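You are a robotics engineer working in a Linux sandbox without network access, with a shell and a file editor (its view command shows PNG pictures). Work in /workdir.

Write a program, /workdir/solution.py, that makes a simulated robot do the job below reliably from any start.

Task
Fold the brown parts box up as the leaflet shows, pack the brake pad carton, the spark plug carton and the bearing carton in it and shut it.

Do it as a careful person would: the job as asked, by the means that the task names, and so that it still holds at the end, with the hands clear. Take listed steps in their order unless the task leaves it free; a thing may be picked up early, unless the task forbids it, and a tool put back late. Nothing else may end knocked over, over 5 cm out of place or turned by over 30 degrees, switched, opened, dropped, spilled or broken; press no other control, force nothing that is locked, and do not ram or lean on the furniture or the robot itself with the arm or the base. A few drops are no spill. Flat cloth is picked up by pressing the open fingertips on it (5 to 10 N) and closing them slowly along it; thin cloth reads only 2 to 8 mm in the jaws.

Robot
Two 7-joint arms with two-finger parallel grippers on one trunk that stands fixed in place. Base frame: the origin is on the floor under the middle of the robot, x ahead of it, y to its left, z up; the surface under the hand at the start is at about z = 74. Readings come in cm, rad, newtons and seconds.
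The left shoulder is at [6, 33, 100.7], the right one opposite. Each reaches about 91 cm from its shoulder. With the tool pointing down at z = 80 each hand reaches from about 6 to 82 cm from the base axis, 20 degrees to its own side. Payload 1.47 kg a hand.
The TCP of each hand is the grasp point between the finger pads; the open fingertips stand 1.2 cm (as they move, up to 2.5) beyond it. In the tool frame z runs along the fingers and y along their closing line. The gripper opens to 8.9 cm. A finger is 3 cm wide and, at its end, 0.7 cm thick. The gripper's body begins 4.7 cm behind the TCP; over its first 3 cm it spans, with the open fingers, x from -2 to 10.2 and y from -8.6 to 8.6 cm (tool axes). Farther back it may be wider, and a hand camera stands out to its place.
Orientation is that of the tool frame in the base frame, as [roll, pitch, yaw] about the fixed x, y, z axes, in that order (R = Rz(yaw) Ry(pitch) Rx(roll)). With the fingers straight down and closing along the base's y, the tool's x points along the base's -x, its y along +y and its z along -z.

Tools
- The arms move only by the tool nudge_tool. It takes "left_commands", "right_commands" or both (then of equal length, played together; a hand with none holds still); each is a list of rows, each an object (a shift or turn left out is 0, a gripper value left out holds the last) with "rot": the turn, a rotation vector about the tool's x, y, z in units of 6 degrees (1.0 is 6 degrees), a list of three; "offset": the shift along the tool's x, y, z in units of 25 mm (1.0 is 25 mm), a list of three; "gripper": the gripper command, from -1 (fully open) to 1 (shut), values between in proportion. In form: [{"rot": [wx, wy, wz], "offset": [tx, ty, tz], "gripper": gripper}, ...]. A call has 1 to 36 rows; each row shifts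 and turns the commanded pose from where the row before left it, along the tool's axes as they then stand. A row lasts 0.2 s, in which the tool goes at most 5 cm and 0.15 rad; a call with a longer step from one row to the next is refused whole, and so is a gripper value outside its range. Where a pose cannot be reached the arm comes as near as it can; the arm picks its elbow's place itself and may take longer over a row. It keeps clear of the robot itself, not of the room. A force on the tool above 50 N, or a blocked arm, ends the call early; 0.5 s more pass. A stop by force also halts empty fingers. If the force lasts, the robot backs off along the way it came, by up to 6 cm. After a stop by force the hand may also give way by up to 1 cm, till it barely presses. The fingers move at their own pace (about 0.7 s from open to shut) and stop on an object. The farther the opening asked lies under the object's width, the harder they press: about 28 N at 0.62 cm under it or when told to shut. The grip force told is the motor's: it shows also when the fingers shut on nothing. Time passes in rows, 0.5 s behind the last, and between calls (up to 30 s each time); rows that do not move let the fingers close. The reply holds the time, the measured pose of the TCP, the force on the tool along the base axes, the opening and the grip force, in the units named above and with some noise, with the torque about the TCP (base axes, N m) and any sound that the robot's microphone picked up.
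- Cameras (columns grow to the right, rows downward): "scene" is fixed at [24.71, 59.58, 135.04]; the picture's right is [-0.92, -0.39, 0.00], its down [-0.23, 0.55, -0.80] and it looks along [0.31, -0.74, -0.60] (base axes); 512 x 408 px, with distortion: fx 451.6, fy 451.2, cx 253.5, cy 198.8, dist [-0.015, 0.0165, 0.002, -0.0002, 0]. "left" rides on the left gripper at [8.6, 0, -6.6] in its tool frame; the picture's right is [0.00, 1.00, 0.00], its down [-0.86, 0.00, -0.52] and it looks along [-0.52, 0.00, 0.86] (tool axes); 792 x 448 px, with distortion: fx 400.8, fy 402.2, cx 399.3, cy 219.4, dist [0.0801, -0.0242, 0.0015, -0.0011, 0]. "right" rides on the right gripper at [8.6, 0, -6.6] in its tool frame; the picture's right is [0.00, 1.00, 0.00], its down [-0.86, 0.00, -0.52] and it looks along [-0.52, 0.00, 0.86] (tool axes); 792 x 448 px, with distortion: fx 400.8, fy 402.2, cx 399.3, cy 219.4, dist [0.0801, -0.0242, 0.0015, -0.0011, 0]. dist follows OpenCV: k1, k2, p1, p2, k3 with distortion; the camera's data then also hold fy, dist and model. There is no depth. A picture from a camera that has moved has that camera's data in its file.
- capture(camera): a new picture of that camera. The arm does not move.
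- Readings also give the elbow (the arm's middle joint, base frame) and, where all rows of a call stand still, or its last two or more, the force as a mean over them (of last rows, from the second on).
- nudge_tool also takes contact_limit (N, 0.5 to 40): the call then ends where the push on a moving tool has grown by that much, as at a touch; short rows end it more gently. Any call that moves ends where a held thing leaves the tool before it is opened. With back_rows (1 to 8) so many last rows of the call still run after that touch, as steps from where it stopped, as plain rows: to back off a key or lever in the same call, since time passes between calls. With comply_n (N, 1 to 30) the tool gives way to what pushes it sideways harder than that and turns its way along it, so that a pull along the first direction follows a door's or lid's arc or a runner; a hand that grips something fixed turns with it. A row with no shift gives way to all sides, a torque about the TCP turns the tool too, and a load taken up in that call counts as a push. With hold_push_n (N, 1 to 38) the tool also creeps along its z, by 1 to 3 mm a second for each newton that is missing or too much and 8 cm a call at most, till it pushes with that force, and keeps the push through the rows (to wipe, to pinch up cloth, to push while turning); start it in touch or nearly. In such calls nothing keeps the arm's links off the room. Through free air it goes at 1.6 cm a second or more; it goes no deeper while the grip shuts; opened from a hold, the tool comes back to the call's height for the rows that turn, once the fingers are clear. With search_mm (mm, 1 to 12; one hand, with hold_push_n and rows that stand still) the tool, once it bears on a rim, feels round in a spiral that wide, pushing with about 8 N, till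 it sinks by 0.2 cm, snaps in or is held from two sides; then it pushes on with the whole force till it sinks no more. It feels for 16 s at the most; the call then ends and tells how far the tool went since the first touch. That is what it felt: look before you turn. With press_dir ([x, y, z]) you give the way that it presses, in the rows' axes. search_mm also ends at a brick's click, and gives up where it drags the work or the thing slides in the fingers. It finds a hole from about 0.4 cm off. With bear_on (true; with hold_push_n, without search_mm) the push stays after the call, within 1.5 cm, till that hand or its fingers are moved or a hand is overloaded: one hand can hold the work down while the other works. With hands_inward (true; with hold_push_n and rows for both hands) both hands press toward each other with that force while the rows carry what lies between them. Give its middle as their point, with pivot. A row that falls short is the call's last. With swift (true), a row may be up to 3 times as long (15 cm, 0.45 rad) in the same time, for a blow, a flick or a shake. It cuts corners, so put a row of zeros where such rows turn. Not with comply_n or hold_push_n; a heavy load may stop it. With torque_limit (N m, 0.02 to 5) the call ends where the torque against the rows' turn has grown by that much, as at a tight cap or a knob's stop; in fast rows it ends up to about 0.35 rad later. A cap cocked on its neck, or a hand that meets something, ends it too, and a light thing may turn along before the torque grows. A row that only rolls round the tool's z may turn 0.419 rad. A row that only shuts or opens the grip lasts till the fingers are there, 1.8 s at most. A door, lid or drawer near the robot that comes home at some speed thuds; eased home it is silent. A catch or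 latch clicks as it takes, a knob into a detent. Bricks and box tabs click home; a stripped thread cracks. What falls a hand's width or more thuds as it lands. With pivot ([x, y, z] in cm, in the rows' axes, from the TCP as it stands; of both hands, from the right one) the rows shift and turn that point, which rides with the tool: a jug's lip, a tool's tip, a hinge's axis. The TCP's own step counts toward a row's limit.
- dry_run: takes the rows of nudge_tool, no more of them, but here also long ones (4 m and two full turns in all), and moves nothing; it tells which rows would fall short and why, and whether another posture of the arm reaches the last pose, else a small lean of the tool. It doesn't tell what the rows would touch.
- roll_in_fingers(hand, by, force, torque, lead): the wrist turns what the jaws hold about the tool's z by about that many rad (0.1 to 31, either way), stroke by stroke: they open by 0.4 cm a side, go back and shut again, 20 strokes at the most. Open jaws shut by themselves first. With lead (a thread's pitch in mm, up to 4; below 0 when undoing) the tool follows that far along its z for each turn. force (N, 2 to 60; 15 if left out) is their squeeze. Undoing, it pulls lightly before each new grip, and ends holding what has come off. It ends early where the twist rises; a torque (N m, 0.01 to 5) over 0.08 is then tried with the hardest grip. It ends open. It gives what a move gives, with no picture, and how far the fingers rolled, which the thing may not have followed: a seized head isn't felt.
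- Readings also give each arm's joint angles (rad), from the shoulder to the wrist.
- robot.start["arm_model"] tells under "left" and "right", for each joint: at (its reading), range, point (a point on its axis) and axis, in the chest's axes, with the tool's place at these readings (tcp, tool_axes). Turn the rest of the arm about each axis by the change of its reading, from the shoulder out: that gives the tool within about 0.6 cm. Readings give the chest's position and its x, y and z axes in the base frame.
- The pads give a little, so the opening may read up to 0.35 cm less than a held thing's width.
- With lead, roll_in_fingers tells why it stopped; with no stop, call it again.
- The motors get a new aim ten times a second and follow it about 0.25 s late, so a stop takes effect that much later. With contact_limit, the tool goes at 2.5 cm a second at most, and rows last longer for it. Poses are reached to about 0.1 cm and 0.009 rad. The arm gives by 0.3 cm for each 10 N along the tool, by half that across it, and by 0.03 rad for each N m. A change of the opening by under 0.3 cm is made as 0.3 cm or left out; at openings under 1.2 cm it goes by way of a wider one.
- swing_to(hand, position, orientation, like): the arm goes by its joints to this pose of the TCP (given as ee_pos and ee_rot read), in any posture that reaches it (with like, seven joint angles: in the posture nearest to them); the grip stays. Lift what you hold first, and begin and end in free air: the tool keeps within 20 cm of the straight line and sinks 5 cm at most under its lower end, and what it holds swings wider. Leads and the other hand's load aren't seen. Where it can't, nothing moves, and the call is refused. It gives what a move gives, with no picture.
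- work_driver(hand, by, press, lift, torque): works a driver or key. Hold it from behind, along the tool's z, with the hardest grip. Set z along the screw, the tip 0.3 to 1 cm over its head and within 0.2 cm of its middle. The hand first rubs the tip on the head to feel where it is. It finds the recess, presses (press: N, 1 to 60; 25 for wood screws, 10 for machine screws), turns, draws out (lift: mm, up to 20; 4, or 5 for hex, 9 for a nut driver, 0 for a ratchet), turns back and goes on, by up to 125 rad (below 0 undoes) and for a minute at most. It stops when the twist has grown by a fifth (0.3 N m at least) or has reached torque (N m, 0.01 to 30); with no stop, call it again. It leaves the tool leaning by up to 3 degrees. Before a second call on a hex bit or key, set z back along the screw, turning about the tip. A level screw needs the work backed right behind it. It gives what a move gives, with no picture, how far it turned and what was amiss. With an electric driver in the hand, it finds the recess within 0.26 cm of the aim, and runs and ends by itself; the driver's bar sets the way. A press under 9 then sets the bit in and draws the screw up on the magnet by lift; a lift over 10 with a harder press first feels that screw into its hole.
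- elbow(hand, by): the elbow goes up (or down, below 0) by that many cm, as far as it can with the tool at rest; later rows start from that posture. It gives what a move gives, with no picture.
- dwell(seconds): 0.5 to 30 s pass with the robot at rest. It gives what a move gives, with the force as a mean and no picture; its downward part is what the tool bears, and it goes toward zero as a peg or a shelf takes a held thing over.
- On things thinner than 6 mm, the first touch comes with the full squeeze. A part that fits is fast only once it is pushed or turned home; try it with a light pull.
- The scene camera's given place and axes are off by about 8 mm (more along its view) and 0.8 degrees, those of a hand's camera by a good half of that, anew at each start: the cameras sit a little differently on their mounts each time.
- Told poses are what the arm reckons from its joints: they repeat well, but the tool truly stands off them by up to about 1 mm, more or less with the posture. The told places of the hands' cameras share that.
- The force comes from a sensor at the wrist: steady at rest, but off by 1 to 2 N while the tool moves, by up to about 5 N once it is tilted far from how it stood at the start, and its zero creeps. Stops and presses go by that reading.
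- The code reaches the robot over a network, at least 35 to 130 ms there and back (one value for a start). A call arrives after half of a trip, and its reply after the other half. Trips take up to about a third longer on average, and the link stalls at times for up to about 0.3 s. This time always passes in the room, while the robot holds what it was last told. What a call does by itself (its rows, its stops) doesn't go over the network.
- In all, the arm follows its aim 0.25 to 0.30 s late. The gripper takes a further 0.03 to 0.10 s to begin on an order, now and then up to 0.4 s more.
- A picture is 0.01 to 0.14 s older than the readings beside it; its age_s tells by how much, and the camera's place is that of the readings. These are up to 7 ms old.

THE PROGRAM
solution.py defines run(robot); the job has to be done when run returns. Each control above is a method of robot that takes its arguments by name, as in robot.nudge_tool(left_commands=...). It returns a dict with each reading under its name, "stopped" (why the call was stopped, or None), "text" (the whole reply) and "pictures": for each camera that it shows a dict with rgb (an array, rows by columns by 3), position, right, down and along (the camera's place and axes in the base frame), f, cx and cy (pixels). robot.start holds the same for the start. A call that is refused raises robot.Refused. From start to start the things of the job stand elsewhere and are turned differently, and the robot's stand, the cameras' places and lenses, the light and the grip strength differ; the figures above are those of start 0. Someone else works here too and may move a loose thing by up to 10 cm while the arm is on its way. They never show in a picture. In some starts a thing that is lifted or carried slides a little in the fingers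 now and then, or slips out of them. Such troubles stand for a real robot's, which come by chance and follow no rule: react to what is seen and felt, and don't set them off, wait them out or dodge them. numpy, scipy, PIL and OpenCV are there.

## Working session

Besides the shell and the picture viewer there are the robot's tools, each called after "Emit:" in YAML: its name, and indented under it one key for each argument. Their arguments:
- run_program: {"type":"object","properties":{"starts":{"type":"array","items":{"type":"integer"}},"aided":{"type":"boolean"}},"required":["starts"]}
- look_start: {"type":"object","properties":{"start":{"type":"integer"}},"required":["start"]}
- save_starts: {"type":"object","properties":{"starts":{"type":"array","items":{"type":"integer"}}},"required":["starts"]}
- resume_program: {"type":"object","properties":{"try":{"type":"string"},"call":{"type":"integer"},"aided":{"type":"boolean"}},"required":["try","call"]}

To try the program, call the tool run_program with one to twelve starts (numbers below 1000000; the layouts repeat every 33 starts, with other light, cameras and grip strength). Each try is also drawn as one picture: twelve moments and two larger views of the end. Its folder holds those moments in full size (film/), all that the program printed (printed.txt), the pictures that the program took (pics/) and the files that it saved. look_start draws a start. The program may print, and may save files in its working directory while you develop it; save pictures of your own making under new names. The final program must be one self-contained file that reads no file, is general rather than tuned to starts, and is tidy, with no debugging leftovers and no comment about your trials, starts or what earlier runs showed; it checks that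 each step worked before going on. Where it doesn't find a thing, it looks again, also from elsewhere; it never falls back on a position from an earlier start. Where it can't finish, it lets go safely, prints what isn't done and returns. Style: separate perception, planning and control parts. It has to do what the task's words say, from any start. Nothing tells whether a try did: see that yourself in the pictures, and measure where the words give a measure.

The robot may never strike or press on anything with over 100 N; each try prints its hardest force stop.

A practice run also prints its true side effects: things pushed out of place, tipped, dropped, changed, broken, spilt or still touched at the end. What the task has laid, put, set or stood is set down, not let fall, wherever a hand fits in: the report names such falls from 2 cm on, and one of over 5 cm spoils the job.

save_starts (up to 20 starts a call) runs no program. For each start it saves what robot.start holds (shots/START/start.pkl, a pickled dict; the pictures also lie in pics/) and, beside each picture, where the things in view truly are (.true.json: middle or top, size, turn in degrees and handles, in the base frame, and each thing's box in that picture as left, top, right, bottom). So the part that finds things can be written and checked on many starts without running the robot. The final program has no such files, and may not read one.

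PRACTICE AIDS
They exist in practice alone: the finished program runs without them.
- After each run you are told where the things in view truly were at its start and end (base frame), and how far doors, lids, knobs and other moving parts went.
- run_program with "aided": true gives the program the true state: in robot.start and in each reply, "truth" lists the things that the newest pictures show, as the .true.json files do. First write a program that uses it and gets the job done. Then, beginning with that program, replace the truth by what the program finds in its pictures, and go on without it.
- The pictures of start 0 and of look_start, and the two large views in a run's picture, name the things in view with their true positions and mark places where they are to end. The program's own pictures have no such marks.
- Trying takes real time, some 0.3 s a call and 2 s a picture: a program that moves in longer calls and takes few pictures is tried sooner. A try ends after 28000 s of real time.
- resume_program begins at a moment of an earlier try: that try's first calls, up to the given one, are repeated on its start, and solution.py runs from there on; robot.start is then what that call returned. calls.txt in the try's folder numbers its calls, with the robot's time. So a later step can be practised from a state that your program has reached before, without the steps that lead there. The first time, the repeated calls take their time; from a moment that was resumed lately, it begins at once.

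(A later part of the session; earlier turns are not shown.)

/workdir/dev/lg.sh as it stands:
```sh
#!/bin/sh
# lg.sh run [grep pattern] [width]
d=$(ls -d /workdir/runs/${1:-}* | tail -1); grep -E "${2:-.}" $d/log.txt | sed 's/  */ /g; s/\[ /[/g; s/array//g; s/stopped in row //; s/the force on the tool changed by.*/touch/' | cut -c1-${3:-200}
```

```bash
cd /workdir && sed -n 250,500p src/d_control.py
```

```text
    axes = attitude(0)

    def behind(a):
        along = vec(end * cos(a), -hand * sin(a), 0)
        across = vec(-end * sin(a), -hand * cos(a), 0)
        stand_off = CREASE_Z + 1.45 * abs(sin(a)) + 1.3 * max(0, cos(a))
        place = vec(EAR_X * end, 9.2 * hand, 2.2) + 3.6 * along - stand_off * across
        return box.pad_at(place, axes, -hand * EY, np.interp(a, (10, 70), (0, 5)))

    arms.travel(hand, behind(-55), 9.5)
    if end == FRONT:
        arms.move(hand, [behind(a) for a in sweep(-40, 152, 15)], 1.2, rest=2)
        arms.move(hand, [behind(a) for a in sweep(135, 75, 20)], 1.5)
        return
    clamp = [box.tips_at(vec(2.6, (9.3 - w / 2) * hand, 2.2), axes, w) for w in (3.2, 2.4, 1.6)]
    arms.move(hand, [behind(a) for a in sweep(-40, 135, 15)], 1.2)
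    arms.move(hand, clamp + [box.tips_at(vec(2.6, 8.85 * hand, 2.2), axes)], 0.4, rest=5)
    clamped = arms.opening(hand)
    arms.move(hand, [box.tips_at(vec(2.6, 8.5 * hand, z), axes, 2.5) for z in (2.2, 6.0)], 0.8)
    if not 0.6 < clamped < 1.6:
        raise Setback('the back ear was not clamped')


def raise_front_wall(arms, box, hand):
    """Lifts the front wall from below, where it overhangs the table, and creases it upright."""
    def finger(x, z):
        return box.pad_at(vec(x, 4 * hand, z), attitude(-90 * hand, -EX, 35), -EX, 4.6)

    def behind(a):
        return finger(-FLOOR_X - 7.6 * cos(a), CREASE_Z + 7.6 * sin(a))

    arms.travel(hand, finger(-18, 1.5), 10)
    arms.move(hand, [finger(-17.6, -1.6), finger(-15.2, -1.6)] + [behind(a) for a in sweep(0, 90, 11)], 1.0, rest=2)
    arms.move(hand, [behind(a) for a in (70, 55, 40)] + [finger(-16.5, 8)], 1.5)


def roll_wall_top(arms, box, hand):
    """One finger stands the front wall up and rolls its top over the ears, while the other
    finger keeps the side wall upright, so that its ear lies low enough. It stays there."""
    opening = 6.0
    corner = between_tips(opening) + vec(1.43, hand * opening / 2, 0)

    def finger(x, z, other_y, pitch, lean=28):
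        axes = turn(EY, -pitch) @ turn(EZ, -10 * hand) @ attitude(0, hand * EY, lean)
        y = hand * (other_y + opening * axes[1, 1])
        return box.pose(vec(x, y, z), axes, opening, corner)

    def over(a, other_y):
        return finger(-7.1 + 2.6 * sin(a) - CREASE_Z * cos(a), 4.44 + 2.6 * cos(a) + CREASE_Z * sin(a),
                      other_y, 18 - a / 5)

    def down(a):
        return finger(-6.43 + 2.2 * cos(a) + CREASE_Z * sin(a), 4.44 - 2.2 * sin(a) + CREASE_Z * cos(a),
                      9.35, -a / 2)

    arms.travel(hand, finger(-17, 2.8, 11, 0, 5), 11)
    arms.move(hand, [finger(-15.8, 3.2, 11, 0, 5), finger(-13.5, 5, 11, 3, 12), finger(-10.3, 6.6, 11, 10, 22),
                     over(0, 11), over(20, 11)], 0.8, rest=2)
    arms.move(hand, [over(25, 9.3)], 0.5, rest=2)
    arms.move(hand, [over(a, 9.3) for a in range(35, 91, 11)] + [down(a) for a in (10, 20, 30)], 0.5, rest=2)


def astride_front_wall(box, hand, y, z, opening):
    return box.pad_at(vec(-7.4, y * hand, z), attitude(90 * hand), -EX, opening)


def take_over_inner_wall(arms, box, hand):
    """Comes down astride the front wall, the inner finger on the rolled-over inner wall."""
    arms.travel(hand, astride_front_wall(box, hand, 3, 6, 3.6), 11)
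    arms.move(hand, [astride_front_wall(box, hand, 3, 3, 3.6)], 0.5, rest=2)


def catch_inner_wall(arms, box, hand):
    """Gets astride a front wall that has sprung back with its top already rolled over."""
    def fingers(x, z, lean, opening):
        return box.pad_at(vec(x, 3 * hand, z), attitude(90 * hand, -EX, lean), -EX, opening)

    arms.travel(hand, fingers(-12.5, 2.2, 18, OPEN), 11)
    arms.move(hand, [fingers(-9.5, 2.4, 18, OPEN), fingers(-7.4, 3.7, 20, OPEN)], 0.6, rest=2)
    arms.move(hand, [fingers(-7.4, 3.7, 20, opening) for opening in (7.5, 6, 4.8, 3.8)], 0.4, rest=2)
    arms.move(hand, [astride_front_wall(box, hand, 3, 3, 3.6)], 0.2, rest=2)


def squeeze_inner_wall(arms, box, hand):
    """Squeezes the inner wall against the front wall. The pad goes down past its lower edge,
    between the tabs, and carries that edge along, so that the tabs do not jam on the floor."""
    def astride(y, z, opening):
        return astride_front_wall(box, hand, y, z, opening)

    arms.move(hand, [astride(2, 2.2, 3.3), astride(1, 1.3, 3.2), astride(1, 0.42, 3.2)], 0.4, rest=2)
    for opening in (2.6, 2.1, 1.6, 1.0):
        arms.move(hand, [astride(1, 0.42, opening)._replace(opening=opening - 0.5)], 0.4, rest=3)
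    squeezed = arms.opening(hand)
    arms.move(hand, [astride(1, 0.6, 1.0)._replace(opening=3.5)], rest=2)
    arms.shift(hand, 7 * EZ)
    if squeezed > 1.5:
        raise Setback('the inner wall jammed')


def press_wall_top(arms, box, hand):
    def tips(z):
        return box.tips_at(vec(-6.65, 3 * hand, z), attitude(90 * hand))

    arms.travel(hand, tips(7.5), 10)
    arms.move(hand, [tips(5.3)], 1.0, rest=2)
    arms.move(hand, [tips(4.15)], 0.25, rest=3)
    arms.move(hand, [tips(7.5)], 1.0)


# ---- Back wall, flap and lid ----

def grip_tray(arms, box, hand, tilt):
    arms.travel(hand, tray_grip(box, hand, tilt, 3.5), 11 if tilt < 5 else 16)
    check_pinch(arms.grip(hand, 0, rest=1), CARD, 'the side wall')


def raise_back_wall(arms, box, hand, tilt):
    """Creases the back wall by rolling the tray up onto it, while the lid is held down."""
    top = farthest_roll(box, hand)
    grip_tray(arms, box, hand, tilt)
    arms.move(hand, [tray_grip(box, hand, a) for a in sweep(tilt + 5, top, 6)], rest=5)
    arms.move(hand, [tray_grip(box, hand, a) for a in sweep(top - 5, top / 2, 6)], rest=2)
    arms.grip(hand, 3.5)
    arms.shift(hand, box.axes @ turn(EY, top / 2) @ vec(0, 0, 4.5))


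def lower_tray(arms, box, hand, tilt):
    """Sets the tray down again, which lifts the lid; the hand goes on holding it."""
    arms.move(hand, [tray_grip(box, hand, a) for a in sweep(tilt, 0, 6)], rest=2)


def bend_flap(arms, box, hand, slope):
    """Pushes the lid up to where its flap can be pinched, and bends the flap by leaning it
    forward while the lid goes down again."""
    def place(a, radius):
        return BACK_CREASE + vec(radius * cos(a), 2.5 * hand, radius * sin(a))

    def push(a, gap=0.0, opening=OPEN):
        axes = (turn(EY, np.interp(a, (45, 80), (-10, 6)))
                @ attitude(-90 * hand, hand * EY, np.interp(a, (40, 70), (20, 0))))
        return box.pad_at(place(a, WALL + LID + TUCK) + gap * EX + 2.0 * axes[:, 2], axes, EX, opening)

    def pinch(a, flap):
        axes = turn(EY, 90 - a - flap) @ attitude(-90 * hand)
        return box.tips_at(place(a, WALL + LID) - 1.5 * axes[:, 2], axes)

    arms.travel(hand, push(slope, 1.2), 18)
    arms.move(hand, [push(a) for a in sweep(slope, 80, 3)], 1.0)
    arms.move(hand, [push(80, 0.2, opening) for opening in (7, 5.5, 4, 2.5, 1)] + [pinch(80, 4)], 0.5, rest=4)
    check_pinch(arms.opening(hand), CARD, 'the flap')
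    arms.move(hand, [pinch(80 - 58 * share, 4 + 116 * share) for share in sweep(0, 1, 0.05)], rest=5)
    arms.move(hand, [pinch(22 + 14 * share, 120 - 55 * share) for share in sweep(0, 1, 0.15)], rest=1)
    arms.grip(hand, 3.0)
    arms.shift(hand, -4.0 * arms.aim[hand].axes[:, 2])


class Lid:
    """Shuts the lid with one hand: the rear finger pushes the lid, the front finger the flap.
    The gap is the angle that the lid still has to go."""

    CREASE = vec(FLOOR_X - 0.05, 0, CREASE_Z + WALL)

    def __init__(self, arms, box, hand):
        self.arms, self.box, self.hand = arms, box, hand

    def rear_finger(self, place, lean=0, opening=OPEN):
        return self.box.pad_at(place + 1.5 * self.hand * EY, attitude(90 * self.hand, -EX, lean), EX, opening)

    def both_fingers(self, front, rear):
        span = rear - front
        return self.rear_finger(rear, np.degrees(np.arctan2(span[2], span[0])), min(np.linalg.norm(span), OPEN))

    def on_lid(self, gap, radius=10.3):
        return self.CREASE + turn(EY, gap) @ vec(-radius, 0, CREASE_Z)

    def on_flap(self, gap, droop):
        return self.CREASE + turn(EY, gap) @ vec(-LID, 0, 0) + turn(EY, -droop) @ vec(-2.8, 0, CREASE_Z)

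    def swing_over(self, far_end):
        """Hooks the far end of the lid: the back wall rises first, then the wings go in."""
        slope, distance = rise_of(far_end)
        x, _, z = far_end - self.CREASE
        open_by = np.degrees(np.arctan2(z, -x))

        def behind(a, gap=0.0):
            corner = BACK_CREASE + distance * vec(cos(a), 0, sin(a))
            return self.rear_finger(corner + vec(gap + 0.1, 0, -1.7), np.interp(a, (40, 70), (10, 0)))

        rise = [behind(slope, 1.8)] + [behind(a) for a in sweep(slope, 90, 4)] if slope < 100 else []
        fall = [self.rear_finger(self.on_lid(gap, np.interp(gap, (25, 80), (10.3, 11.6))))
                for gap in sweep(min(85, open_by + 12), 22, 4)]
        first, *way = rise + fall
        self.arms.travel(self.hand, first, max(19, far_end[2] + 6.5))
        self.arms.move(self.hand, way, 1.0, rest=2)

    def back_up(self, hand):
        """Sets the other hand behind the box, which would else slide away from the flap's push."""
        def tips(x):
            return self.box.tips_at(vec(x, 0, 1.2), attitude(0, hand * EY, 25))

        self.arms.travel(hand, tips(9.8), 16)
        self.arms.move(hand, [tips(8.75)], 0.3, rest=2)

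    def tuck(self):
        arms, hand = self.arms, self.hand
        lid = self.on_lid(19)
        arms.move(hand, [self.both_fingers(lid - 8.5 * EX, lid), self.both_fingers(self.on_flap(19, 30), lid)], 0.4, rest=3)
        arms.move(hand, [self.both_fingers(self.on_flap(19, droop), lid) for droop in sweep(36, 95, 5)], 0.3, rest=3)
        guide = self.on_flap(14.5, 95)
        way_in = [self.both_fingers(self.on_flap(gap, 95), self.on_lid(gap)) for gap in (17.5, 16, 14.5)]
        way_in += [self.both_fingers(guide - (14.5 - gap) / 10 * EX, self.on_lid(gap)) for gap in sweep(13.5, 8, 1)]
        if arms.move(hand, way_in, 0.3, rest=2, contact_limit=12):
            raise Setback('the flap did not go in')
        clear = vec(-7.5, 0, 5.3)
        arms.move(hand, [self.both_fingers(clear, self.on_lid(gap)) for gap in sweep(8, -0.2, 1.5)], 0.4, rest=3)
        arms.shift(hand, 3 * EZ, 0.6)


# ---- Cartons ----

def pick_up(arms, hand, carton, frame, floor, azimuth, opening):
    arms.travel(hand, carton_grip(frame, carton, floor + 2.2, azimuth, opening), 11)
    if arms.move(hand, [carton_grip(frame, carton, floor, azimuth)], 0.5, rest=2, contact_limit=6):
        raise Setback('the fingers met something above the ' + carton.name)
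    check_pinch(arms.grip(hand, carton.width - 0.8, rest=2), carton.width, 'the ' + carton.name)


def carry(arms, hand, carton, frame, azimuth, lift):
    goal = carton_grip(frame, carton, lift, azimuth)
    arms.travel(hand, goal, goal.position[2] - TABLE_Z, carrying=True)


def set_down(arms, hand, carton, frame, azimuth, floor):
    """Lowers the carton till it bears and lets it go; keeps it if it bears on something higher."""
    goal = carton_grip(frame, carton, floor - 0.15, azimuth)
    arms.move(hand, [carton_grip(frame, carton, floor + 0.8, azimuth)], 0.5, carrying=True, contact_limit=4)
    if arms.pose(hand).position[2] > goal.position[2] + 1.7:
        return False
    arms.move(hand, [goal], 0.25, rest=2, contact_limit=4)
    arms.grip(hand, carton.width + 0.7, rest=2)
    arms.shift(hand, 6 * EZ)
    return True
```

```bash
cd /workdir && cat src/e_job.py
```

```text
# ======================================================================================
# The job
# ======================================================================================

ROLLED = {'front wall': 89.0, 'wall top': 98.0, 'inner wall': 14.0}
LOCKED = {'front wall': 89.5, 'wall top': 81.0, 'inner wall': 98.0}
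SQUARE = {NAME[hand] + part: 89.5 for hand in HANDS for part in (' side', ' front ear')}
SHUT = {'back wall': 87.5, 'lid': 93.0, 'flap': 87.0}
AJAR = {'back wall': 90.0, 'lid': 68.0}
HOLD_FLOOR, HOLD_LID = 1.5, 17.8
OVER_CARTONS, OVER_WALL = 3.2, 4.95     # heights at which a carton is carried


class Job:
    """Takes the leaflet's steps in order; each is repeated till the cameras show it done."""

    def __init__(self, robot):
        self.arms = Arms(robot)
        self.start_views = [self.arms.view(hand, robot.start) for hand in HANDS]
        self.state = self.table_edge = self.work = self.first = None
        self.cartons = {}

    @property
    def box(self):
        return frame_of(self.state)

    def steps(self):
        return [('find the blank and the cartons', self.survey),
                ('make room round the blank', self.make_room),
                ('fold up the sides', self.fold_sides),
                ('fold in the ears', self.fold_ears),
                ('raise the front wall', self.raise_front),
                ('roll the front wall over and lock it', self.lock_front),
                ('raise the back wall', self.raise_back),
                ("fold the lid's wings", self.fold_wings),
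                ("fold the lid's flap", self.fold_flap),
                ('pack the cartons', self.pack),
                ('shut the lid', self.shut)]

    def insist(self, done, act, check, tries=4):
        """Acts and checks till it is done. After a setback both hands let go first."""
        for attempt in range(tries):
            if done():
                return
            try:
                act(attempt)
            except Setback as setback:
                print('Setback: %s.' % setback)
                self.let_go()
            check()
        if not done():
            raise Setback('it did not work in %d attempts' % tries)

    def let_go(self):
        for hand in sorted(HANDS, key=lambda hand: hand in self.arms.pressing):
            self.arms.let_go(hand)

    # ---- Looking ----

    def go(self, hand, pose):
        now = self.arms.pose(hand)
        if np.linalg.norm(now.position - pose.position) > 1.5 or not np.allclose(now.axes, pose.axes, atol=0.06):
            self.arms.travel(hand, pose, 19)

    def stand_by(self, hand):
        self.go(hand, lookouts(self.box, hand)[0])

    def look(self, hand, *loose):
        """Brings the state up to date from the hand's lookout, or else from other places."""
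        views = []
        for pose in lookouts(self.box, hand):
            self.go(hand, pose)
            views.append(self.arms.view(hand))
            state = track_box(views[-1:], self.state, loose) or track_box(views, self.state, loose)
            if state:
                self.state = state
                return
        raise Setback('the box does not look as expected')

    def survey(self):
        """Finds the blank, the table's edge and the cartons, and calibrates the cameras."""
        views = self.start_views
        inner_first = sorted(HANDS, key=lambda hand: hand * self.arms.pose(hand).position[1])
        for poses in zip(*map(survey_poses, inner_first)):
            for hand, pose in zip(inner_first, poses):
                self.arms.travel(hand, pose, 24)
            views = views + [self.arms.view(hand) for hand in HANDS]
            self.state = find_blank(views)
            self.table_edge = find_table_edge(views[-2:], self.state)
            if self.table_edge and support(views[-2:], self.state) > DOUBTFUL:
                for hand in sorted(HANDS, key=lambda hand: -hand * self.box.y):
                    self.stand_by(hand)
                views += [self.arms.view(hand) for hand in HANDS]
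                self.state = calibrate(views, self.state)
                if all(support([view], self.state) > DOUBTFUL for view in views[-2:]):
                    break
            views = []
        else:
            raise Setback('the blank is not in sight')
        self.work, self.first = workplace(self.table_edge), first_side(self.box)
        for carton in CARTONS:
            sighting = self.sight(views, carton)
            if not sighting or sighting.misfit > 3 * FLAT_ON_ITS_FACE:
                self.find(carton)

    def floor_at(self, frame):
        x, y, _ = self.box.local(frame.origin)
        return CARD if abs(x) < FLOOR_X and abs(y) < FLOOR_Y else 0.0

    def hand_for(self, carton):
        return LEFT if self.cartons[carton.name].y > self.box.y else RIGHT

    def sight(self, views, carton):
        sighting = sight_carton(views, self.state, carton, self.table_edge)
        if sighting and self.floor_at(sighting.frame):
            sighting = sight_carton(views, self.state, carton, self.table_edge, CARD)
        if sighting:
            self.cartons[carton.name] = sighting.frame
        return sighting

    def search(self, carton):
        """Looks all over the table for a carton that is not where it was."""
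        for poses in zip(*map(survey_poses, HANDS)):
            for hand, pose in zip(HANDS, poses):
                self.arms.travel(hand, pose, 24)
            if self.sight([self.arms.view(hand) for hand in HANDS], carton):
                return
        raise Setback('the %s is not in sight' % carton.name)

    def find(self, carton):
        """Measures a carton from close by, from several sides if it glares or is partly hidden."""
        if carton.name not in self.cartons:
            self.search(carton)
        sightings = []
        for azimuth in (0, 50, 100, -35):
            hand = self.hand_for(carton)
            self.stand_by(-hand)
            self.arms.travel(hand, close_look(self.cartons[carton.name], azimuth * hand), 19)
            sighting = self.sight([self.arms.view(hand)], carton)
            if not sighting:
                self.search(carton)
            elif sighting.misfit < FLAT_ON_ITS_FACE:
                return
            else:
                sightings.append(sighting)
        if sightings:
            self.cartons[carton.name] = min(sightings, key=lambda sighting: sighting.misfit).frame

    # ---- Moving cartons ----

    def other_cartons(self, carton):
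        return np.vstack([carton_rim(other, self.cartons[other.name]) for other in CARTONS if other is not carton])

    def take(self, carton):
        """Grips a carton where it was just found; tells the hand, its azimuth on the carton
        and where the carton's near end lies in that hand's picture."""
        hand, frame = self.hand_for(carton), self.cartons[carton.name]
        floor = self.floor_at(frame)
        obstacles = np.vstack([self.other_cartons(carton), *EDGES.place(self.state, slice(None))])
        azimuth, opening = choose_grip(hand, carton, frame, floor, obstacles)
        pick_up(self.arms, hand, carton, frame, floor, azimuth, opening)
        view = self.arms.view(hand)
        end = held_end(view, carton)
        if np.median(abs(end - expected_end(view, self.state, carton, frame, floor))) > 30:
            raise Setback('the %s is gripped off its middle' % carton.name)
        return hand, azimuth, end

    def make_room(self):
        for carton in sorted(CARTONS, key=lambda carton: -abs(self.cartons[carton.name].y)):
            self.park(carton)

    def park(self, carton):
        def clear():
            return not in_the_way(carton_rim(carton, self.cartons[carton.name]), self.box, self.work, self.first)

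        def move_aside(_):
            place = parking_place(carton, self.cartons[carton.name], self.other_cartons(carton),
                                  self.table_edge, self.box, self.work, self.first)
            if not place:
                raise Setback('there is no free place for the ' + carton.name)
            hand, azimuth, _ = self.take(carton)
            carry(self.arms, hand, carton, place, azimuth, OVER_CARTONS)
            self.put_down(hand, carton, place, azimuth)

        if not clear():
            self.find(carton)
            self.insist(clear, move_aside, lambda: self.find(carton))

    def put_down(self, hand, carton, place, azimuth):
        self.cartons[carton.name] = place
        if not set_down(self.arms, hand, carton, place, azimuth, self.floor_at(place)):
            raise Setback('the %s bears on something' % carton.name)

    def pack(self):
        """Setting a carton down can push another, so a second round checks them all."""
        for carton in CARTONS * 2:
            self.pack_one(carton)

    def pack_one(self, carton):
        def packed():
            return lies_in_place(self.box, carton, self.cartons[carton.name])

        def bring(attempt):
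            source = self.cartons[carton.name]
            hand, azimuth, end = self.take(carton)
            final = carton.azimuth * hand
            if not self.floor_at(source):
                beside = Frame(*self.box.world(vec(carton.place[0], 17 * hand, 0))[:2], self.box.yaw)
                carry(self.arms, hand, carton, beside, final, OVER_WALL)
                self.cartons[carton.name] = beside
                if attempt < 2 and abs(held_end(self.arms.view(hand), carton) - end).max() > 10:
                    print('The %s has slid in the fingers.' % carton.name)
                    return self.put_back(hand, carton, source, azimuth)
            self.look(-hand)
            place = place_in_tray(self.box, carton)
            carry(self.arms, hand, carton, place, final, OVER_WALL)
            self.cartons[carton.name] = place
            if not set_down(self.arms, hand, carton, place, final, CARD):
                self.put_back(hand, carton, source, azimuth)

        def check():
            self.find(carton)
            self.look(-self.hand_for(carton))

        self.find(carton)
        self.insist(packed, bring, check, tries=6)

    def put_back(self, hand, carton, source, azimuth):
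        carry(self.arms, hand, carton, source, azimuth, OVER_WALL)
        self.put_down(hand, carton, source, azimuth)

    # ---- Folding ----

    def hold(self, hand, x):
        """Has the hand hold the box down, and the other hand see where the box then lies."""
        for _ in range(3):
            if holds(self.arms, self.box, hand, x):
                return
            self.stand_by(-hand)
            hold_down(self.arms, self.box, hand, x, 16 if self.state['floor'] > 5 else 10)
            self.look(-hand)
        if not holds(self.arms, self.box, hand, x):
            raise Setback('the box cannot be held down')

    def fold_sides(self):
        self.fold_side(self.first)
        self.bring_to_workplace(self.first)
        self.fold_side(-self.first)

    def fold_side(self, hand):
        side, front, back = (NAME[hand] + part for part in (' side', ' front ear', ' back ear'))

        def fold(attempt):
            self.hold(-hand, 0)
            panel = FlatPanel(self.arms, self.box, hand, 0, FLOOR_Y, WALL)
            if self.state[side] > 14 or panel.prise(15 + 1.5 * attempt, 48):
                panel.push_over()

        self.insist(lambda: self.state[side] > 68, fold, lambda: self.look(
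            hand, *map(angles_between, ({side: (0, 100)}, {front: (-50, 20)}, {back: (-50, 20)}))))

    def bring_to_workplace(self, hand):
        def there():
            return np.linalg.norm(self.box.origin - self.work.origin) < 0.8 and abs(self.box.yaw) < 2.5

        def bring(_):
            self.look(-hand)
            self.go(-hand, min((lookouts(frame, -hand)[0] for frame in (self.box, self.work)),
                               key=lambda pose: hand * pose.position[1]))
            drag(self.arms, self.box, hand, self.work)
            self.state.update(x=self.work.x, y=self.work.y, yaw=self.work.yaw)

        self.insist(there, bring, lambda: self.look(-hand))

    def fold_ears(self):
        self.fold_ears_of(-self.first, 0)
        self.fold_ears_of(self.first, HOLD_FLOOR)

    def fold_ears_of(self, hand, hold_at):
        ears = {BACK: (NAME[hand] + ' back ear', 80), FRONT: (NAME[hand] + ' front ear', 62)}

        def unfolded():
            return [end for end, (name, least) in ears.items() if self.state[name] < least]

        def fold(_):
            self.hold(-hand, hold_at)
            for end in unfolded():
                fold_ear(self.arms, self.box, hand, end)

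        self.insist(lambda: not unfolded(), fold,
                    lambda: self.look(hand, *(angles_between({name: (-50, 130)}) for name, _ in ears.values())))

    def raise_front(self):
        hand = self.first

        def lift(_):
            self.hold(-hand, HOLD_FLOOR)
            raise_front_wall(self.arms, self.box, hand)

        self.insist(lambda: self.state['front wall'] > 28, lift,
                    lambda: self.look(hand, angles_between({'front wall': (0, 70)})))

    def lock_front(self):
        arms, roller, squeezer = self.arms, self.first, -self.first
        sprung = [{'front wall': wall, 'wall top': 65 * curl, 'inner wall': 50 * curl}
                  for wall in sweep(25, 65, 3) for curl in sweep(0, 1.2, 0.1)]

        def lock(_):
            arms.clicks = 0
            self.look(squeezer)
            if self.state['wall top'] < 35:
                pinch_side(arms, self.box, squeezer, 1.5)
                self.look(roller)
                roll_wall_top(arms, self.box, roller)
                arms.grip(squeezer, 4)
                take_over_inner_wall(arms, self.box, squeezer)
                arms.shift(roller, self.box.axes @ vec(0, 1.5 * roller, 5), 1.0)
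                self.look(roller, [ROLLED])
                pinch_side(arms, self.box, roller, 1.5)
            else:
                pinch_side(arms, self.box, roller, 1.5)
                self.look(squeezer)
                catch_inner_wall(arms, self.box, squeezer)
            squeeze_inner_wall(arms, self.box, squeezer)
            if arms.clicks < 2:
                press_wall_top(arms, self.box, squeezer)
            arms.grip(roller, 4)

        def check():
            self.stand_by(squeezer)
            self.look(roller, [LOCKED] + sprung)

        self.insist(lambda: self.state['front wall'] > 80 and self.state['inner wall'] > 85, lock, check)
        self.state.update(LOCKED, **SQUARE)

    def raise_back(self):
        hand = -self.first

        def rear(_):
            self.hold(-hand, HOLD_LID)
            raise_back_wall(self.arms, self.box, hand, self.state['floor'])

        self.insist(lambda: self.state['floor'] > 20, rear, lambda: self.look(hand, angles_between({'floor': (0, 60)})))

    def fold_wings(self):
        self.fold_wing(-self.first)
        self.fold_wing(self.first)

    def fold_wing(self, hand):
        wing = NAME[hand] + ' wing'

        def fold(attempt):
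            self.hold(-hand, HOLD_LID)
            panel = FlatPanel(self.arms, self.box, hand, HOLD_LID, LID_Y, TUCK)
            self.arms.travel(hand, panel.finger(TUCK + 0.7, 10), 16)
            if self.state[wing] > 14:
                panel.curl_over(self.state[wing] + 3)
            elif panel.prise(17 + 1.5 * attempt, 55):
                panel.curl_over(25)

        self.insist(lambda: self.state[wing] > 80, fold, lambda: self.look(hand, angles_between({wing: (0, 110)})))

    def fold_flap(self):
        arms, holder, hand = self.arms, self.first, -self.first

        def fold(_):
            tilt = self.state['floor']
            grip_tray(arms, self.box, holder, tilt)
            self.stand_by(hand)
            if tilt:
                lower_tray(arms, self.box, holder, tilt)
                self.state.update({'floor': 0.0, 'back wall': tilt})
            self.look(hand, angles_between({'back wall': (5, 60)}))
            bend_flap(arms, self.box, hand, rise_of(panel_points(self.state, 'flap')[1])[0])
            self.stand_by(hand)
            arms.grip(holder, 3.5)

        def check():
            lid = {'floor': (5, 60)} if self.state['floor'] else {'back wall': (5, 50), 'lid': (0, 36)}
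            self.look(hand, angles_between(lid), angles_between({'flap': (0, 110)}))

        self.insist(lambda: self.state['flap'] > 45, fold, check)
        self.stand_by(holder)

    def shut(self):
        sprung = [{**guess, 'flap': self.state['flap']}
                  for guess in angles_between({'back wall': (25, 90), 'lid': (5, 80)})]

        def close(_):
            self.stand_by(LEFT)
            self.look(RIGHT)
            lid = Lid(self.arms, self.box, RIGHT)
            lid.swing_over(panel_points(self.state, 'flap')[0])
            self.state.update(AJAR)
            self.look(LEFT, angles_between({'lid': (55, 80)}))
            lid.box = self.box
            lid.back_up(LEFT)
            lid.tuck()
            self.stand_by(RIGHT)
            self.arms.shift(LEFT, 1.5 * self.box.axes[:, 0])

        def check():
            self.stand_by(RIGHT)
            self.look(LEFT, [SHUT] + sprung)

        self.insist(lambda: self.state['back wall'] + self.state['lid'] > 174, close, check)


def run(robot):
    job = Job(robot)
    steps = job.steps()
    try:
        while steps:
            steps[0][1]()
            steps.pop(0)
    except Setback as setback:
        print('Stopped: %s.' % setback)
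        print('Not done: %s.' % '; '.join(name for name, _ in steps))
        job.let_go()
    else:
        print('The box is folded, packed and shut.')
```

```bash
cd /workdir && cat dev/spy2.py dev/data.py dev/sub.py; ls dev
```

```text
import json, sys, time, pickle, traceback
LOG=open('log.txt','w'); TRUTH=[]
np.set_printoptions(precision=2,suppress=True,linewidth=200)
def log(*a): LOG.write(' '.join(map(str,a))+'\n'); LOG.flush()
def short(n): return n.replace('right ','R').replace('left ','L')
def true_state(truth,prev):
    T={t['name'].replace('brown parts box','').strip().replace('lid wing','wing').replace('lid flap','flap'):t for t in truth}
    s=dict(prev)
    for n in PANELS:
        if n in T: s[n]=T[n]['now']
    if 'left side' in T or 'right side' in T or 'front wall' in T:
        z=[T[n]['pivot'][2] for n in('left side','right side','front wall') if n in T][0]
        if z>74.8: s['floor']=T['back wall']['now'] if 'back wall' in T else prev['floor']; s['back wall']=0.0
        else: s['floor']=0.0
    obs=[(n,np.array(T[n]['pivot'])) for n in PANELS if n in T and 'ear' not in n and 'wing' not in n]
    def f(v):
        A,O=placements({**s,'x':v[0],'y':v[1],'yaw':v[2]}); r=[]
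        for n,p in obs:
            k=list(PANELS).index(n); r+=list((A[k]@vec(*PANELS[n].hinge,CREASE_Z)+O[k]-p)[:2])
        return np.r_[r,1e-3*(v-v0)]
    b=T.get('',None); v0=vec(b['centre'][0],b['centre'][1],wrap(b['yaw']+90)) if b and b['tilt']<5 else vec(prev['x'],prev['y'],prev['yaw'])
    s['x'],s['y'],s['yaw']=least_squares(f,v0).x
    return s,T
class Spy:
    def __init__(s,robot): s.r=robot; s.start=robot.start; s.Refused=robot.Refused; s.n=0; s.job=None; s.last=robot.start; s.true={'x':50,'y':0,'yaw':0,**dict.fromkeys(PANELS,0.)}; s.T={}; s.things={}
    def stack(s):
        f=sys._getframe(2); names=[]
        while f:
            n=f.f_code.co_name
            if n not in('run','move','insist','go','view','dev','wrapped') and not n.startswith(('<','_')) and f.f_globals is globals(): names.append(n)
            f=f.f_back
        return names
    def nudge_tool(s,**kw):
        r=s.r.nudge_tool(**kw); s.n+=1; s.last=r
        h='left' if 'left_commands' in kw else 'right'
        extra=[l[:90] for l in r['text'].split('\n') if not l.startswith(('t:','left_','right_','chest','left joints','right joints','stops so far'))]
        p=np.array(r[h+'_ee_pos']); b=s.job.box if s.job and s.job.state else TABLE
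        log(' ',s.n,r['t'],h[0],'<'.join(s.stack()[:3]),b.local(p),'F',np.round(np.array(r[h+'_ft_force'])@b.axes,1),'op',r[h+'_opening'],r[h+'_grasp_force'],'q',np.degrees(r[h+'_joint angles']).round().astype(int),extra or '')
        return r
    def capture(s,camera):
        r=s.r.capture(camera=camera); s.n+=1
        if r.get('truth'): s.true,s.T=true_state(r['truth'],s.true); s.things.update(s.T)
        TRUTH.append(dict(n=s.n,camera=camera,truth=r.get('truth'),tag='<'.join(s.stack()),state=s.job and s.job.state and {k:float(v) for k,v in s.job.state.items()},pose={h:[s.last[h+'_ee_pos'],s.last[h+'_ee_rot'],s.last[h+'_opening']] for h in ('left','right')})); json.dump(TRUTH,open('truth.json','w'))
        return r
    def report(s,what,st,views,names=()):
        if st is None: return log('LOOK',s.n,what,'LOST',str({short(k):round(v) for k,v in s.true.items() if abs(v)>.6}).replace("'",''))
        ang={short(k):(round(st[k]),round(s.true[k])) for k in PANELS if (k in s.T or k=='floor') and (k in names or abs(st[k]-s.true[k])>12) or k in names}
        log('LOOK',s.n,'#%d'%(len(TRUTH)-1),what,vec(st['x'],st['y'],st['yaw']),'err',vec(*[st[k]-s.true[k] for k in PLACE]) if s.T else '','sup %.2f'%support(views,st),str(ang).replace("'",''))
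def instrument(S):
    G=globals(); tb,sc,cb,he,pr=track_box,sight_carton,calibrate,held_end,print
    def wrapped(views,state,loose=()):
        st=tb(views,state,loose); S.report(NAME[views[0].hand]+' '+S.stack()[-1],st,views,set().union(*[g[0] for g in loose])); return st
    G['track_box']=wrapped
    def wrapped(views,state,carton,edge,floor=0.):
        g=sc(views,state,carton,edge,floor); t=S.things.get(carton.name)
        log('SEE',S.n,'#%d'%(len(TRUTH)-1),carton.name,g and (vec(g.frame.x,g.frame.y,g.frame.yaw),'m%.2f'%g.misfit,t and vec(g.frame.x-t['centre'][0],g.frame.y-t['centre'][1],wrap(g.frame.yaw-t['yaw'],90))),t and t['tilt'] or ''); return g
    G['sight_carton']=wrapped
    def wrapped(views,state):
        st=cb(views,state); S.report('calibrate',st,views[-2:]); return st
    G['calibrate']=wrapped
    def wrapped(view,carton):
        e=he(view,carton); log('END',S.n,'#%d'%(len(TRUTH)-1),carton.name,e.round()); return e
    G['held_end']=wrapped
    def wrapped(*a):
        log('PRINT',*a); pr(*a)
    G['print']=wrapped
def run(robot):
    S=Spy(robot); instrument(S); S.job=job=Job(S); t0=time.time()
    try:
        for name,step in dev(job,S): log('==',name,'%.0f'%(time.time()-t0)); step()
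    except Setback as e:
        print('SETBACK',name,e); S.capture('left'); S.capture('right'); job.let_go()
    except Exception: print(traceback.format_exc())
    log('FINAL',job.table_edge,str({short(k):round(v,1) for k,v in S.true.items()}).replace("'",''))
def dev(job,S): return job.steps()
import sys,glob,json,pickle,os
sys.path.insert(0,'/workdir/dev')
exec(''.join(open('/workdir/src/'+f).read() for f in ('a_geometry.py','b_perception.py')))
np.set_printoptions(precision=2,suppress=True,linewidth=200)
def picture(path):
    c=json.load(open(path.replace('.png','.json'))); c={k:np.array(v) if isinstance(v,list) else v for k,v in c.items()}; c['rgb']=cv2.imread(path)[:,:,::-1].copy(); return c
def hp(p): return Pose(np.array(p[0]),Rotation.from_euler('xyz',p[1]).as_matrix(),p[2])
HAND={'left':1,'right':-1}
ZERO={**dict.fromkeys(PANELS,0.0),**dict.fromkeys(MOUNT[1]+MOUNT[-1],0.0)}
def true_state(truth,prev):
    T={t['name'].replace('brown parts box','').strip().replace('lid wing','wing').replace('lid flap','flap'):t for t in truth}
    s=dict(prev)
    for n in PANELS:
        if n in T: s[n]=T[n]['now']
    tilt=T['']['tilt'] if '' in T else s['floor']
    if 5<tilt<60 and s['back wall']>5 and s['lid']<10: s['floor']=s['back wall'] if 'back wall' in T else prev['floor']; s['back wall']=0.0
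    elif '' in T: s['floor']=0.0
    obs=[(n,np.array(T[n]['pivot'])) for n in PANELS if n in T]
    def f(v):
        A,O=placements({**s,'x':v[0],'y':v[1],'yaw':v[2]}); r=[]
        for n,p in obs:
            k=list(PANELS).index(n); P=PANELS[n]
            if 'ear' in n or 'wing' in n: continue
            h=vec(*P.hinge,CREASE_Z); r+=list((A[k]@h+O[k]-p)[:2])
        return np.r_[r,1e-3*(v-v0)]
    b=T.get('',None); v0=vec(b['centre'][0],b['centre'][1],wrap(b['yaw']+90)) if b else vec(prev['x'],prev['y'],prev['yaw'])
    s['x'],s['y'],s['yaw']=least_squares(f,v0).x
    return s,T
def start_views(k):
    S=pickle.load(open('/workdir/shots/%d/start.pkl'%k,'rb')); P={h:hp([S[n+'_ee_pos'],S[n+'_ee_rot'],S[n+'_opening']]) for n,h in HAND.items()}
    return [View(h,S['pictures'][n],P) for n,h in HAND.items()],P
def run_views(run):
    d=glob.glob('/workdir/runs/'+run)[0]; T=json.load(open(d+'/truth.json'))
    fs=[f for f in sorted(glob.glob(d+'/pics/*.png'),key=lambda f:int(f.split('/')[-1].split('_')[0])) if '/000_' not in f]
    k=int(d.split('start')[1]); out=[]; s=dict(ZERO)
    sv=[]
    if os.path.exists('/workdir/shots/%d'%k):
        P=start_views(k)[1]; sv=[View(h,picture(d+'/pics/000_%s.png'%n),P) for n,h in HAND.items()]
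    for f,t in zip(fs,T):
        v=View(HAND[t['camera']],picture(f),{HAND[n]:hp(p) for n,p in t['pose'].items()}); v.tag=t['tag']; v.poses={HAND[n]:hp(p) for n,p in t['pose'].items()}
        if t['truth'] is not None: s,v.T=true_state(t['truth'],s); v.true=s
        out.append(v)
    return sv,out
def overlay(v,s,sc=2):
    im=cv2.resize(v.picture['rgb'][:,:,::-1],None,fx=sc,fy=sc,interpolation=cv2.INTER_CUBIC); im[cv2.resize(v.clear,None,fx=sc,fy=sc,interpolation=0)==0,0]=110
    P=Probe(v,s,PANELS,4); E=v.project(EDGES.place(s,P.pieces),s)
    for e,w in zip(E,P.seen()):
        m=e.mean(0); e=m+(e-m)*0.5
        cv2.line(im,*[tuple(np.int32(((q+0.5)*sc-0.5)*16)) for q in e],(0,255,0) if w>0.45 else (0,0,255),1,cv2.LINE_AA,4)
    return im
def mosaic(ims,cols,path='/tmp/m.png'):
    ims=ims+[ims[0]*0]*(-len(ims)%cols); cv2.imwrite(path,np.vstack([np.hstack(ims[i:i+cols]) for i in range(0,len(ims),cols)]))
POSE3={'x':1,'y':1,'yaw':3}
def sub(f,*pairs):
    f='/workdir/'+f; s=open(f).read()
    for a,b in pairs:
        assert s.count(a)==1,(f,a,s.count(a)); s=s.replace(a,b)
    open(f,'w').write(s)
build.sh
buildA.sh
data.py
e.py
exp.sh
ik.py
lg.sh
lib0.py
lib1.py
mock.py
mont.py
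phaseA.py
spy.py
spy2.py
sub.py
vis.py
```

```bash
cd /workdir && dev/lg.sh 038_start14 '^[A-Z=]' 220
```

```text
== find the blank and the cartons 0
LOOK 4 #1 calibrate [45.5 -0.86 32.24] err [0.04 0. -0.21] sup 0.72 {}
LOOK 4 #1 calibrate [45.49 -0.86 32.25] err [0.04 0. -0.21] sup 0.72 {}
LOOK 4 #1 calibrate [48.67 1.44 34.76] err [3.21 2.3 2.3 ] sup 0.17 {}
LOOK 4 #1 calibrate [45.49 -0.86 32.24] err [0.04 0. -0.22] sup 0.72 {}
LOOK 8 #3 calibrate [45.49 -0.87 32.23] err [0.03 -0.02 -0.2 ] sup 0.70 {}
SEE 8 #3 brake pad carton (([49.96, -27.21, 13.98]), 'm0.07', ([-0.24, 0.29, -1.02])) 
SEE 8 #3 spark plug carton (([44.85, 27.28, -11.46]), 'm0.07', ([-0.05, -0.12, 0.54])) 
SEE 8 #3 bearing carton (([54.74, 25.08, 88.03]), 'm0.06', ([-0.06, -0.22, 1.03])) 
== make room round the blank 57
== fold up the sides 57
LOOK 11 #4 left fold_sides [45.47 -0.9 32.18] err [0.01 -0.04 -0.28] sup 0.75 {}
LOOK 20 #5 left fold_sides [45.42 -0.91 32.1 ] err [-0.11 -0.02 -0.47] sup 0.66 {Lside: (80, 82), Lfront ear: (-34, -34), Lback ear: (-35, -35)}
LOOK 23 #6 right fold_sides [45.5 -0.94 32.27] err [-0.01 -0.02 -0.32] sup 0.52 {}
LOOK 29 #7 right fold_sides [40.41 -0.05 0.1 ] err [-0.03 0. -0.19] sup 0.58 {}
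LOOK 32 #8 right fold_sides [40.42 -0.05 0.1 ] err [-0.01 0. -0.19] sup 0.61 {}
LOOK 44 #9 right fold_sides [40.44 0.03 0.31] err [-0.05 -0.1 -0.23] sup 0.59 {Rside: (79, 80), Rfront ear: (-30, -31), Rback ear: (-32, -31)}
== fold in the ears 239
LOOK 53 #10 right fold_ears [40.47 0.01 0.32] err [-0.05 -0.06 -0.16] sup 0.64 {Rfront ear: (78, 77), Rback ear: (93, 93)}
LOOK 58 #11 left fold_ears [40.46 0.13 -0. ] err [0.02 0.06 -0.41] sup 0.66 {}
LOOK 67 #12 left fold_ears [40.46 0.1 -0.09] err [-0.04 0.04 -0.46] sup 0.64 {Lfront ear: (80, 79), Lback ear: (93, 93)}
== raise the front wall 345
LOOK 72 #13 left raise_front [40.47 0.11 -0.2 ] err [-0.08 0.1 -0.59] sup 0.63 {front wall: (44, 42)}
== roll the front wall over and lock it 386
LOOK 75 #14 right lock_front [40.41 -0.14 0.21] err [-0.04 -0.1 -0.1 ] sup 0.48 {}
LOOK 78 #15 left lock_front [40.49 0.11 -0.81] err [-0.05 0.16 -0.49] sup 0.56 {}
LOOK 88 #16 left lock_front [40.78 -0.18 -1.47] err [-0.04 -0.03 -0.22] sup 0.49 {front wall: (91, 91), wall top: (97, 98), inner wall: (13, 16)}
LOOK 105 #17 left lock_front [40.74 0.04 -1.86] err [0.03 0.01 -0.29] sup 0.46 {front wall: (91, 91), wall top: (81, 81), inner wall: (97, 98)}
== raise the back wall 522
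LOOK 108 #18 right raise_back [40.79 -0.02 -1.79] err [0.07 -0.05 -0.27] sup 0.59 {}
LOOK 116 #19 right raise_back [40.7 -0.01 -1.68] err [-0.03 -0. -0.3 ] sup 0.45 {floor: (37, 36)}
== fold the lid's wings 568
LOOK 130 #20 right fold_wings [40.71 0.01 -1.61] err [-0.02 -0.05 -0.31] sup 0.45 {Rwing: (91, 90)}
LOOK 135 #21 left fold_wings [40.71 0.17 -1.95] err [-0.02 0.1 -0.65] sup 0.53 {}
LOOK 150 #22 left fold_wings [40.67 0.14 -1.92] err [-0.05 0.07 -0.35] sup 0.53 {Lwing: (89, 89)}
== fold the lid's flap 700
LOOK 156 #23 right fold_flap [40.76 0.25 -2.23] err [0.05 -0.01 -0.28] sup 0.58 {back wall: (34, 34)}
LOOK 166 #24 right fold_flap [40.66 0.25 -2. ] err [0.04 -0.01 -0.07] sup 0.58 {back wall: (35, 35), lid: (0, 0), flap: (67, 0)}
== pack the cartons 805
SEE 169 #25 brake pad carton (([50.39, -27.45, 14.44]), 'm0.08', ([0.19, 0.05, -0.56])) 
END 173 #26 brake pad carton [-334. -323. -288. -234. -160. -25. 112. 241. 355.]
END 175 #27 brake pad carton [-334. -322. -287. -233. -159. -24. 112. 242. 355.]
LOOK 176 #28 left pack [40.71 0.24 -2.36] err [0.09 -0.01 -0.4 ] sup 0.68 {}
SEE 183 #29 brake pad carton (([40.42, -4.15, 177.7 ]), 'm0.03', ([-0.08, -0.05, -0.3 ])) 
SEE 183 #29 brake pad carton (([40.62, -4.15, 177.76]), 'm0.04', ([0.12, -0.05, -0.24])) 
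LOOK 184 #30 left pack [40.73 0.26 -2.3 ] err [0.1 0.01 -0.31] sup 0.64 {}
SEE 187 #31 spark plug carton (([45.27, 27.24, -11.32]), 'm0.06', ([0.37, -0.16, 0.68])) 
PRINT Setback: the spark plug carton is not between the fingers.
SEE 194 #32 spark plug carton (([37. , 24.61, -11.3 ]), 'm0.05', ([0.6 , -0.09, 0.7 ])) 
LOOK 195 #33 right pack [40.69 0.31 -2.13] err [0.07 0.06 -0.32] sup 0.57 {}
END 199 #34 spark plug carton [-421. -398. -348. -275. -182. -58. 71. 195. 306.]
END 201 #35 spark plug carton [-420. -398. -348. -274. -181. -57. 71. 195. 306.]
LOOK 202 #36 right pack [40.69 0.31 -2.14] err [0.07 0.05 -0.19] sup 0.57 {}
SEE 209 #37 spark plug carton (([40.72, 1.48, 1.74]), 'm0.18', ([0.42, -0.42, 3.74])) 
SEE 209 #37 spark plug carton (([40.88, 1.5 , 1.79]), 'm0.20', ([0.58, -0.4 , 3.79])) 
SEE 211 #38 spark plug carton (([37.04, 1.31, 197.29]), 'm1.65', ([-3.26, -0.59, 19.29])) 
SEE 211 #38 spark plug carton (([37.16, 1.41, 197.31]), 'm1.67', ([-3.14, -0.49, 19.31])) 
SEE 213 #39 spark plug carton (([40.46, 1.83, -3.48]), 'm0.07', ([0.16, -0.07, -1.48])) 
SEE 213 #39 spark plug carton (([40.35, 2. , -4.22]), 'm0.10', ([0.05, 0.1 , -2.22])) 
LOOK 214 #40 right pack [40.68 0.31 -2.05] err [0.06 0.05 -0.1 ] sup 0.62 {}
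SEE 216 #41 bearing carton (([55.15, 25.11, -2.85]), 'm0.08', ([0.35, -0.19, 0.15])) 
END 220 #42 bearing carton [-410. -404. -370. -311. -231. -95. 49. 189. 317.]
END 222 #43 bearing carton [-411. -405. -371. -312. -232. -95. 48. 188. 316.]
LOOK 223 #44 right pack [40.69 0.3 -2.11] err [0.07 0.05 -0.16] sup 0.57 {}
SEE 230 #45 bearing carton (([41.2 , 5.74, 178. ]), 'm0.06', ([-0. , -0.16, -0. ])) 
SEE 230 #45 bearing carton (([41.33, 5.74, -2.07]), 'm0.09', ([0.13, -0.16, -0.07])) 
LOOK 231 #46 right pack [40.69 0.31 -2.11] err [0.07 0.06 -0.18] sup 0.58 {}
SEE 234 #47 brake pad carton (([40.42, -4.12, 177.86]), 'm0.02', ([-0.08, -0.02, -0.14])) 
SEE 234 #47 brake pad carton (([40.61, -4.12, 177.89]), 'm0.04', ([0.11, -0.02, -0.11])) 
SEE 237 #48 spark plug carton (([40.59, 1.61, -0.19]), 'm0.09', ([0.29, -0.29, 1.81])) 
SEE 237 #48 spark plug carton (([40.75, 1.62, -0.16]), 'm0.11', ([0.45, -0.28, 1.84])) 
SEE 239 #49 bearing carton (([41.22, 5.71, 88.02]), 'm0.06', ([0.02, -0.19, 0.02])) 
SEE 239 #49 bearing carton (([41.36, 5.72, 177.95]), 'm0.09', ([0.16, -0.18, -0.05])) 
== shut the lid 957
LOOK 241 #50 right shut [40.69 0.27 -2.09] err [0.08 0.01 -0.28] sup 0.55 {}
LOOK 245 #51 left shut [39.82 0.3 -2.34] err [2.48 -0.12 -0.01] sup 0.57 {lid: (66, 65)}
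LOOK 256 #52 left shut [39.57 0.32 -2.39] err [0.07 0.07 -0.46] sup 0.70 {back wall: (88, 87), lid: (94, 94), flap: (87, 63)}
FINAL 29.599999999999955 {x: np.float64(39.5), y: np.float64(0.2), yaw: np.float64(-1.9), floor: 0.0, front wall: 89.4, wall top: 81.1, inner wall: 97.9, back wall: 87.1, lid: 93.8, flap: 63.0, Lside: 89.8, Lfront ear: 8
```

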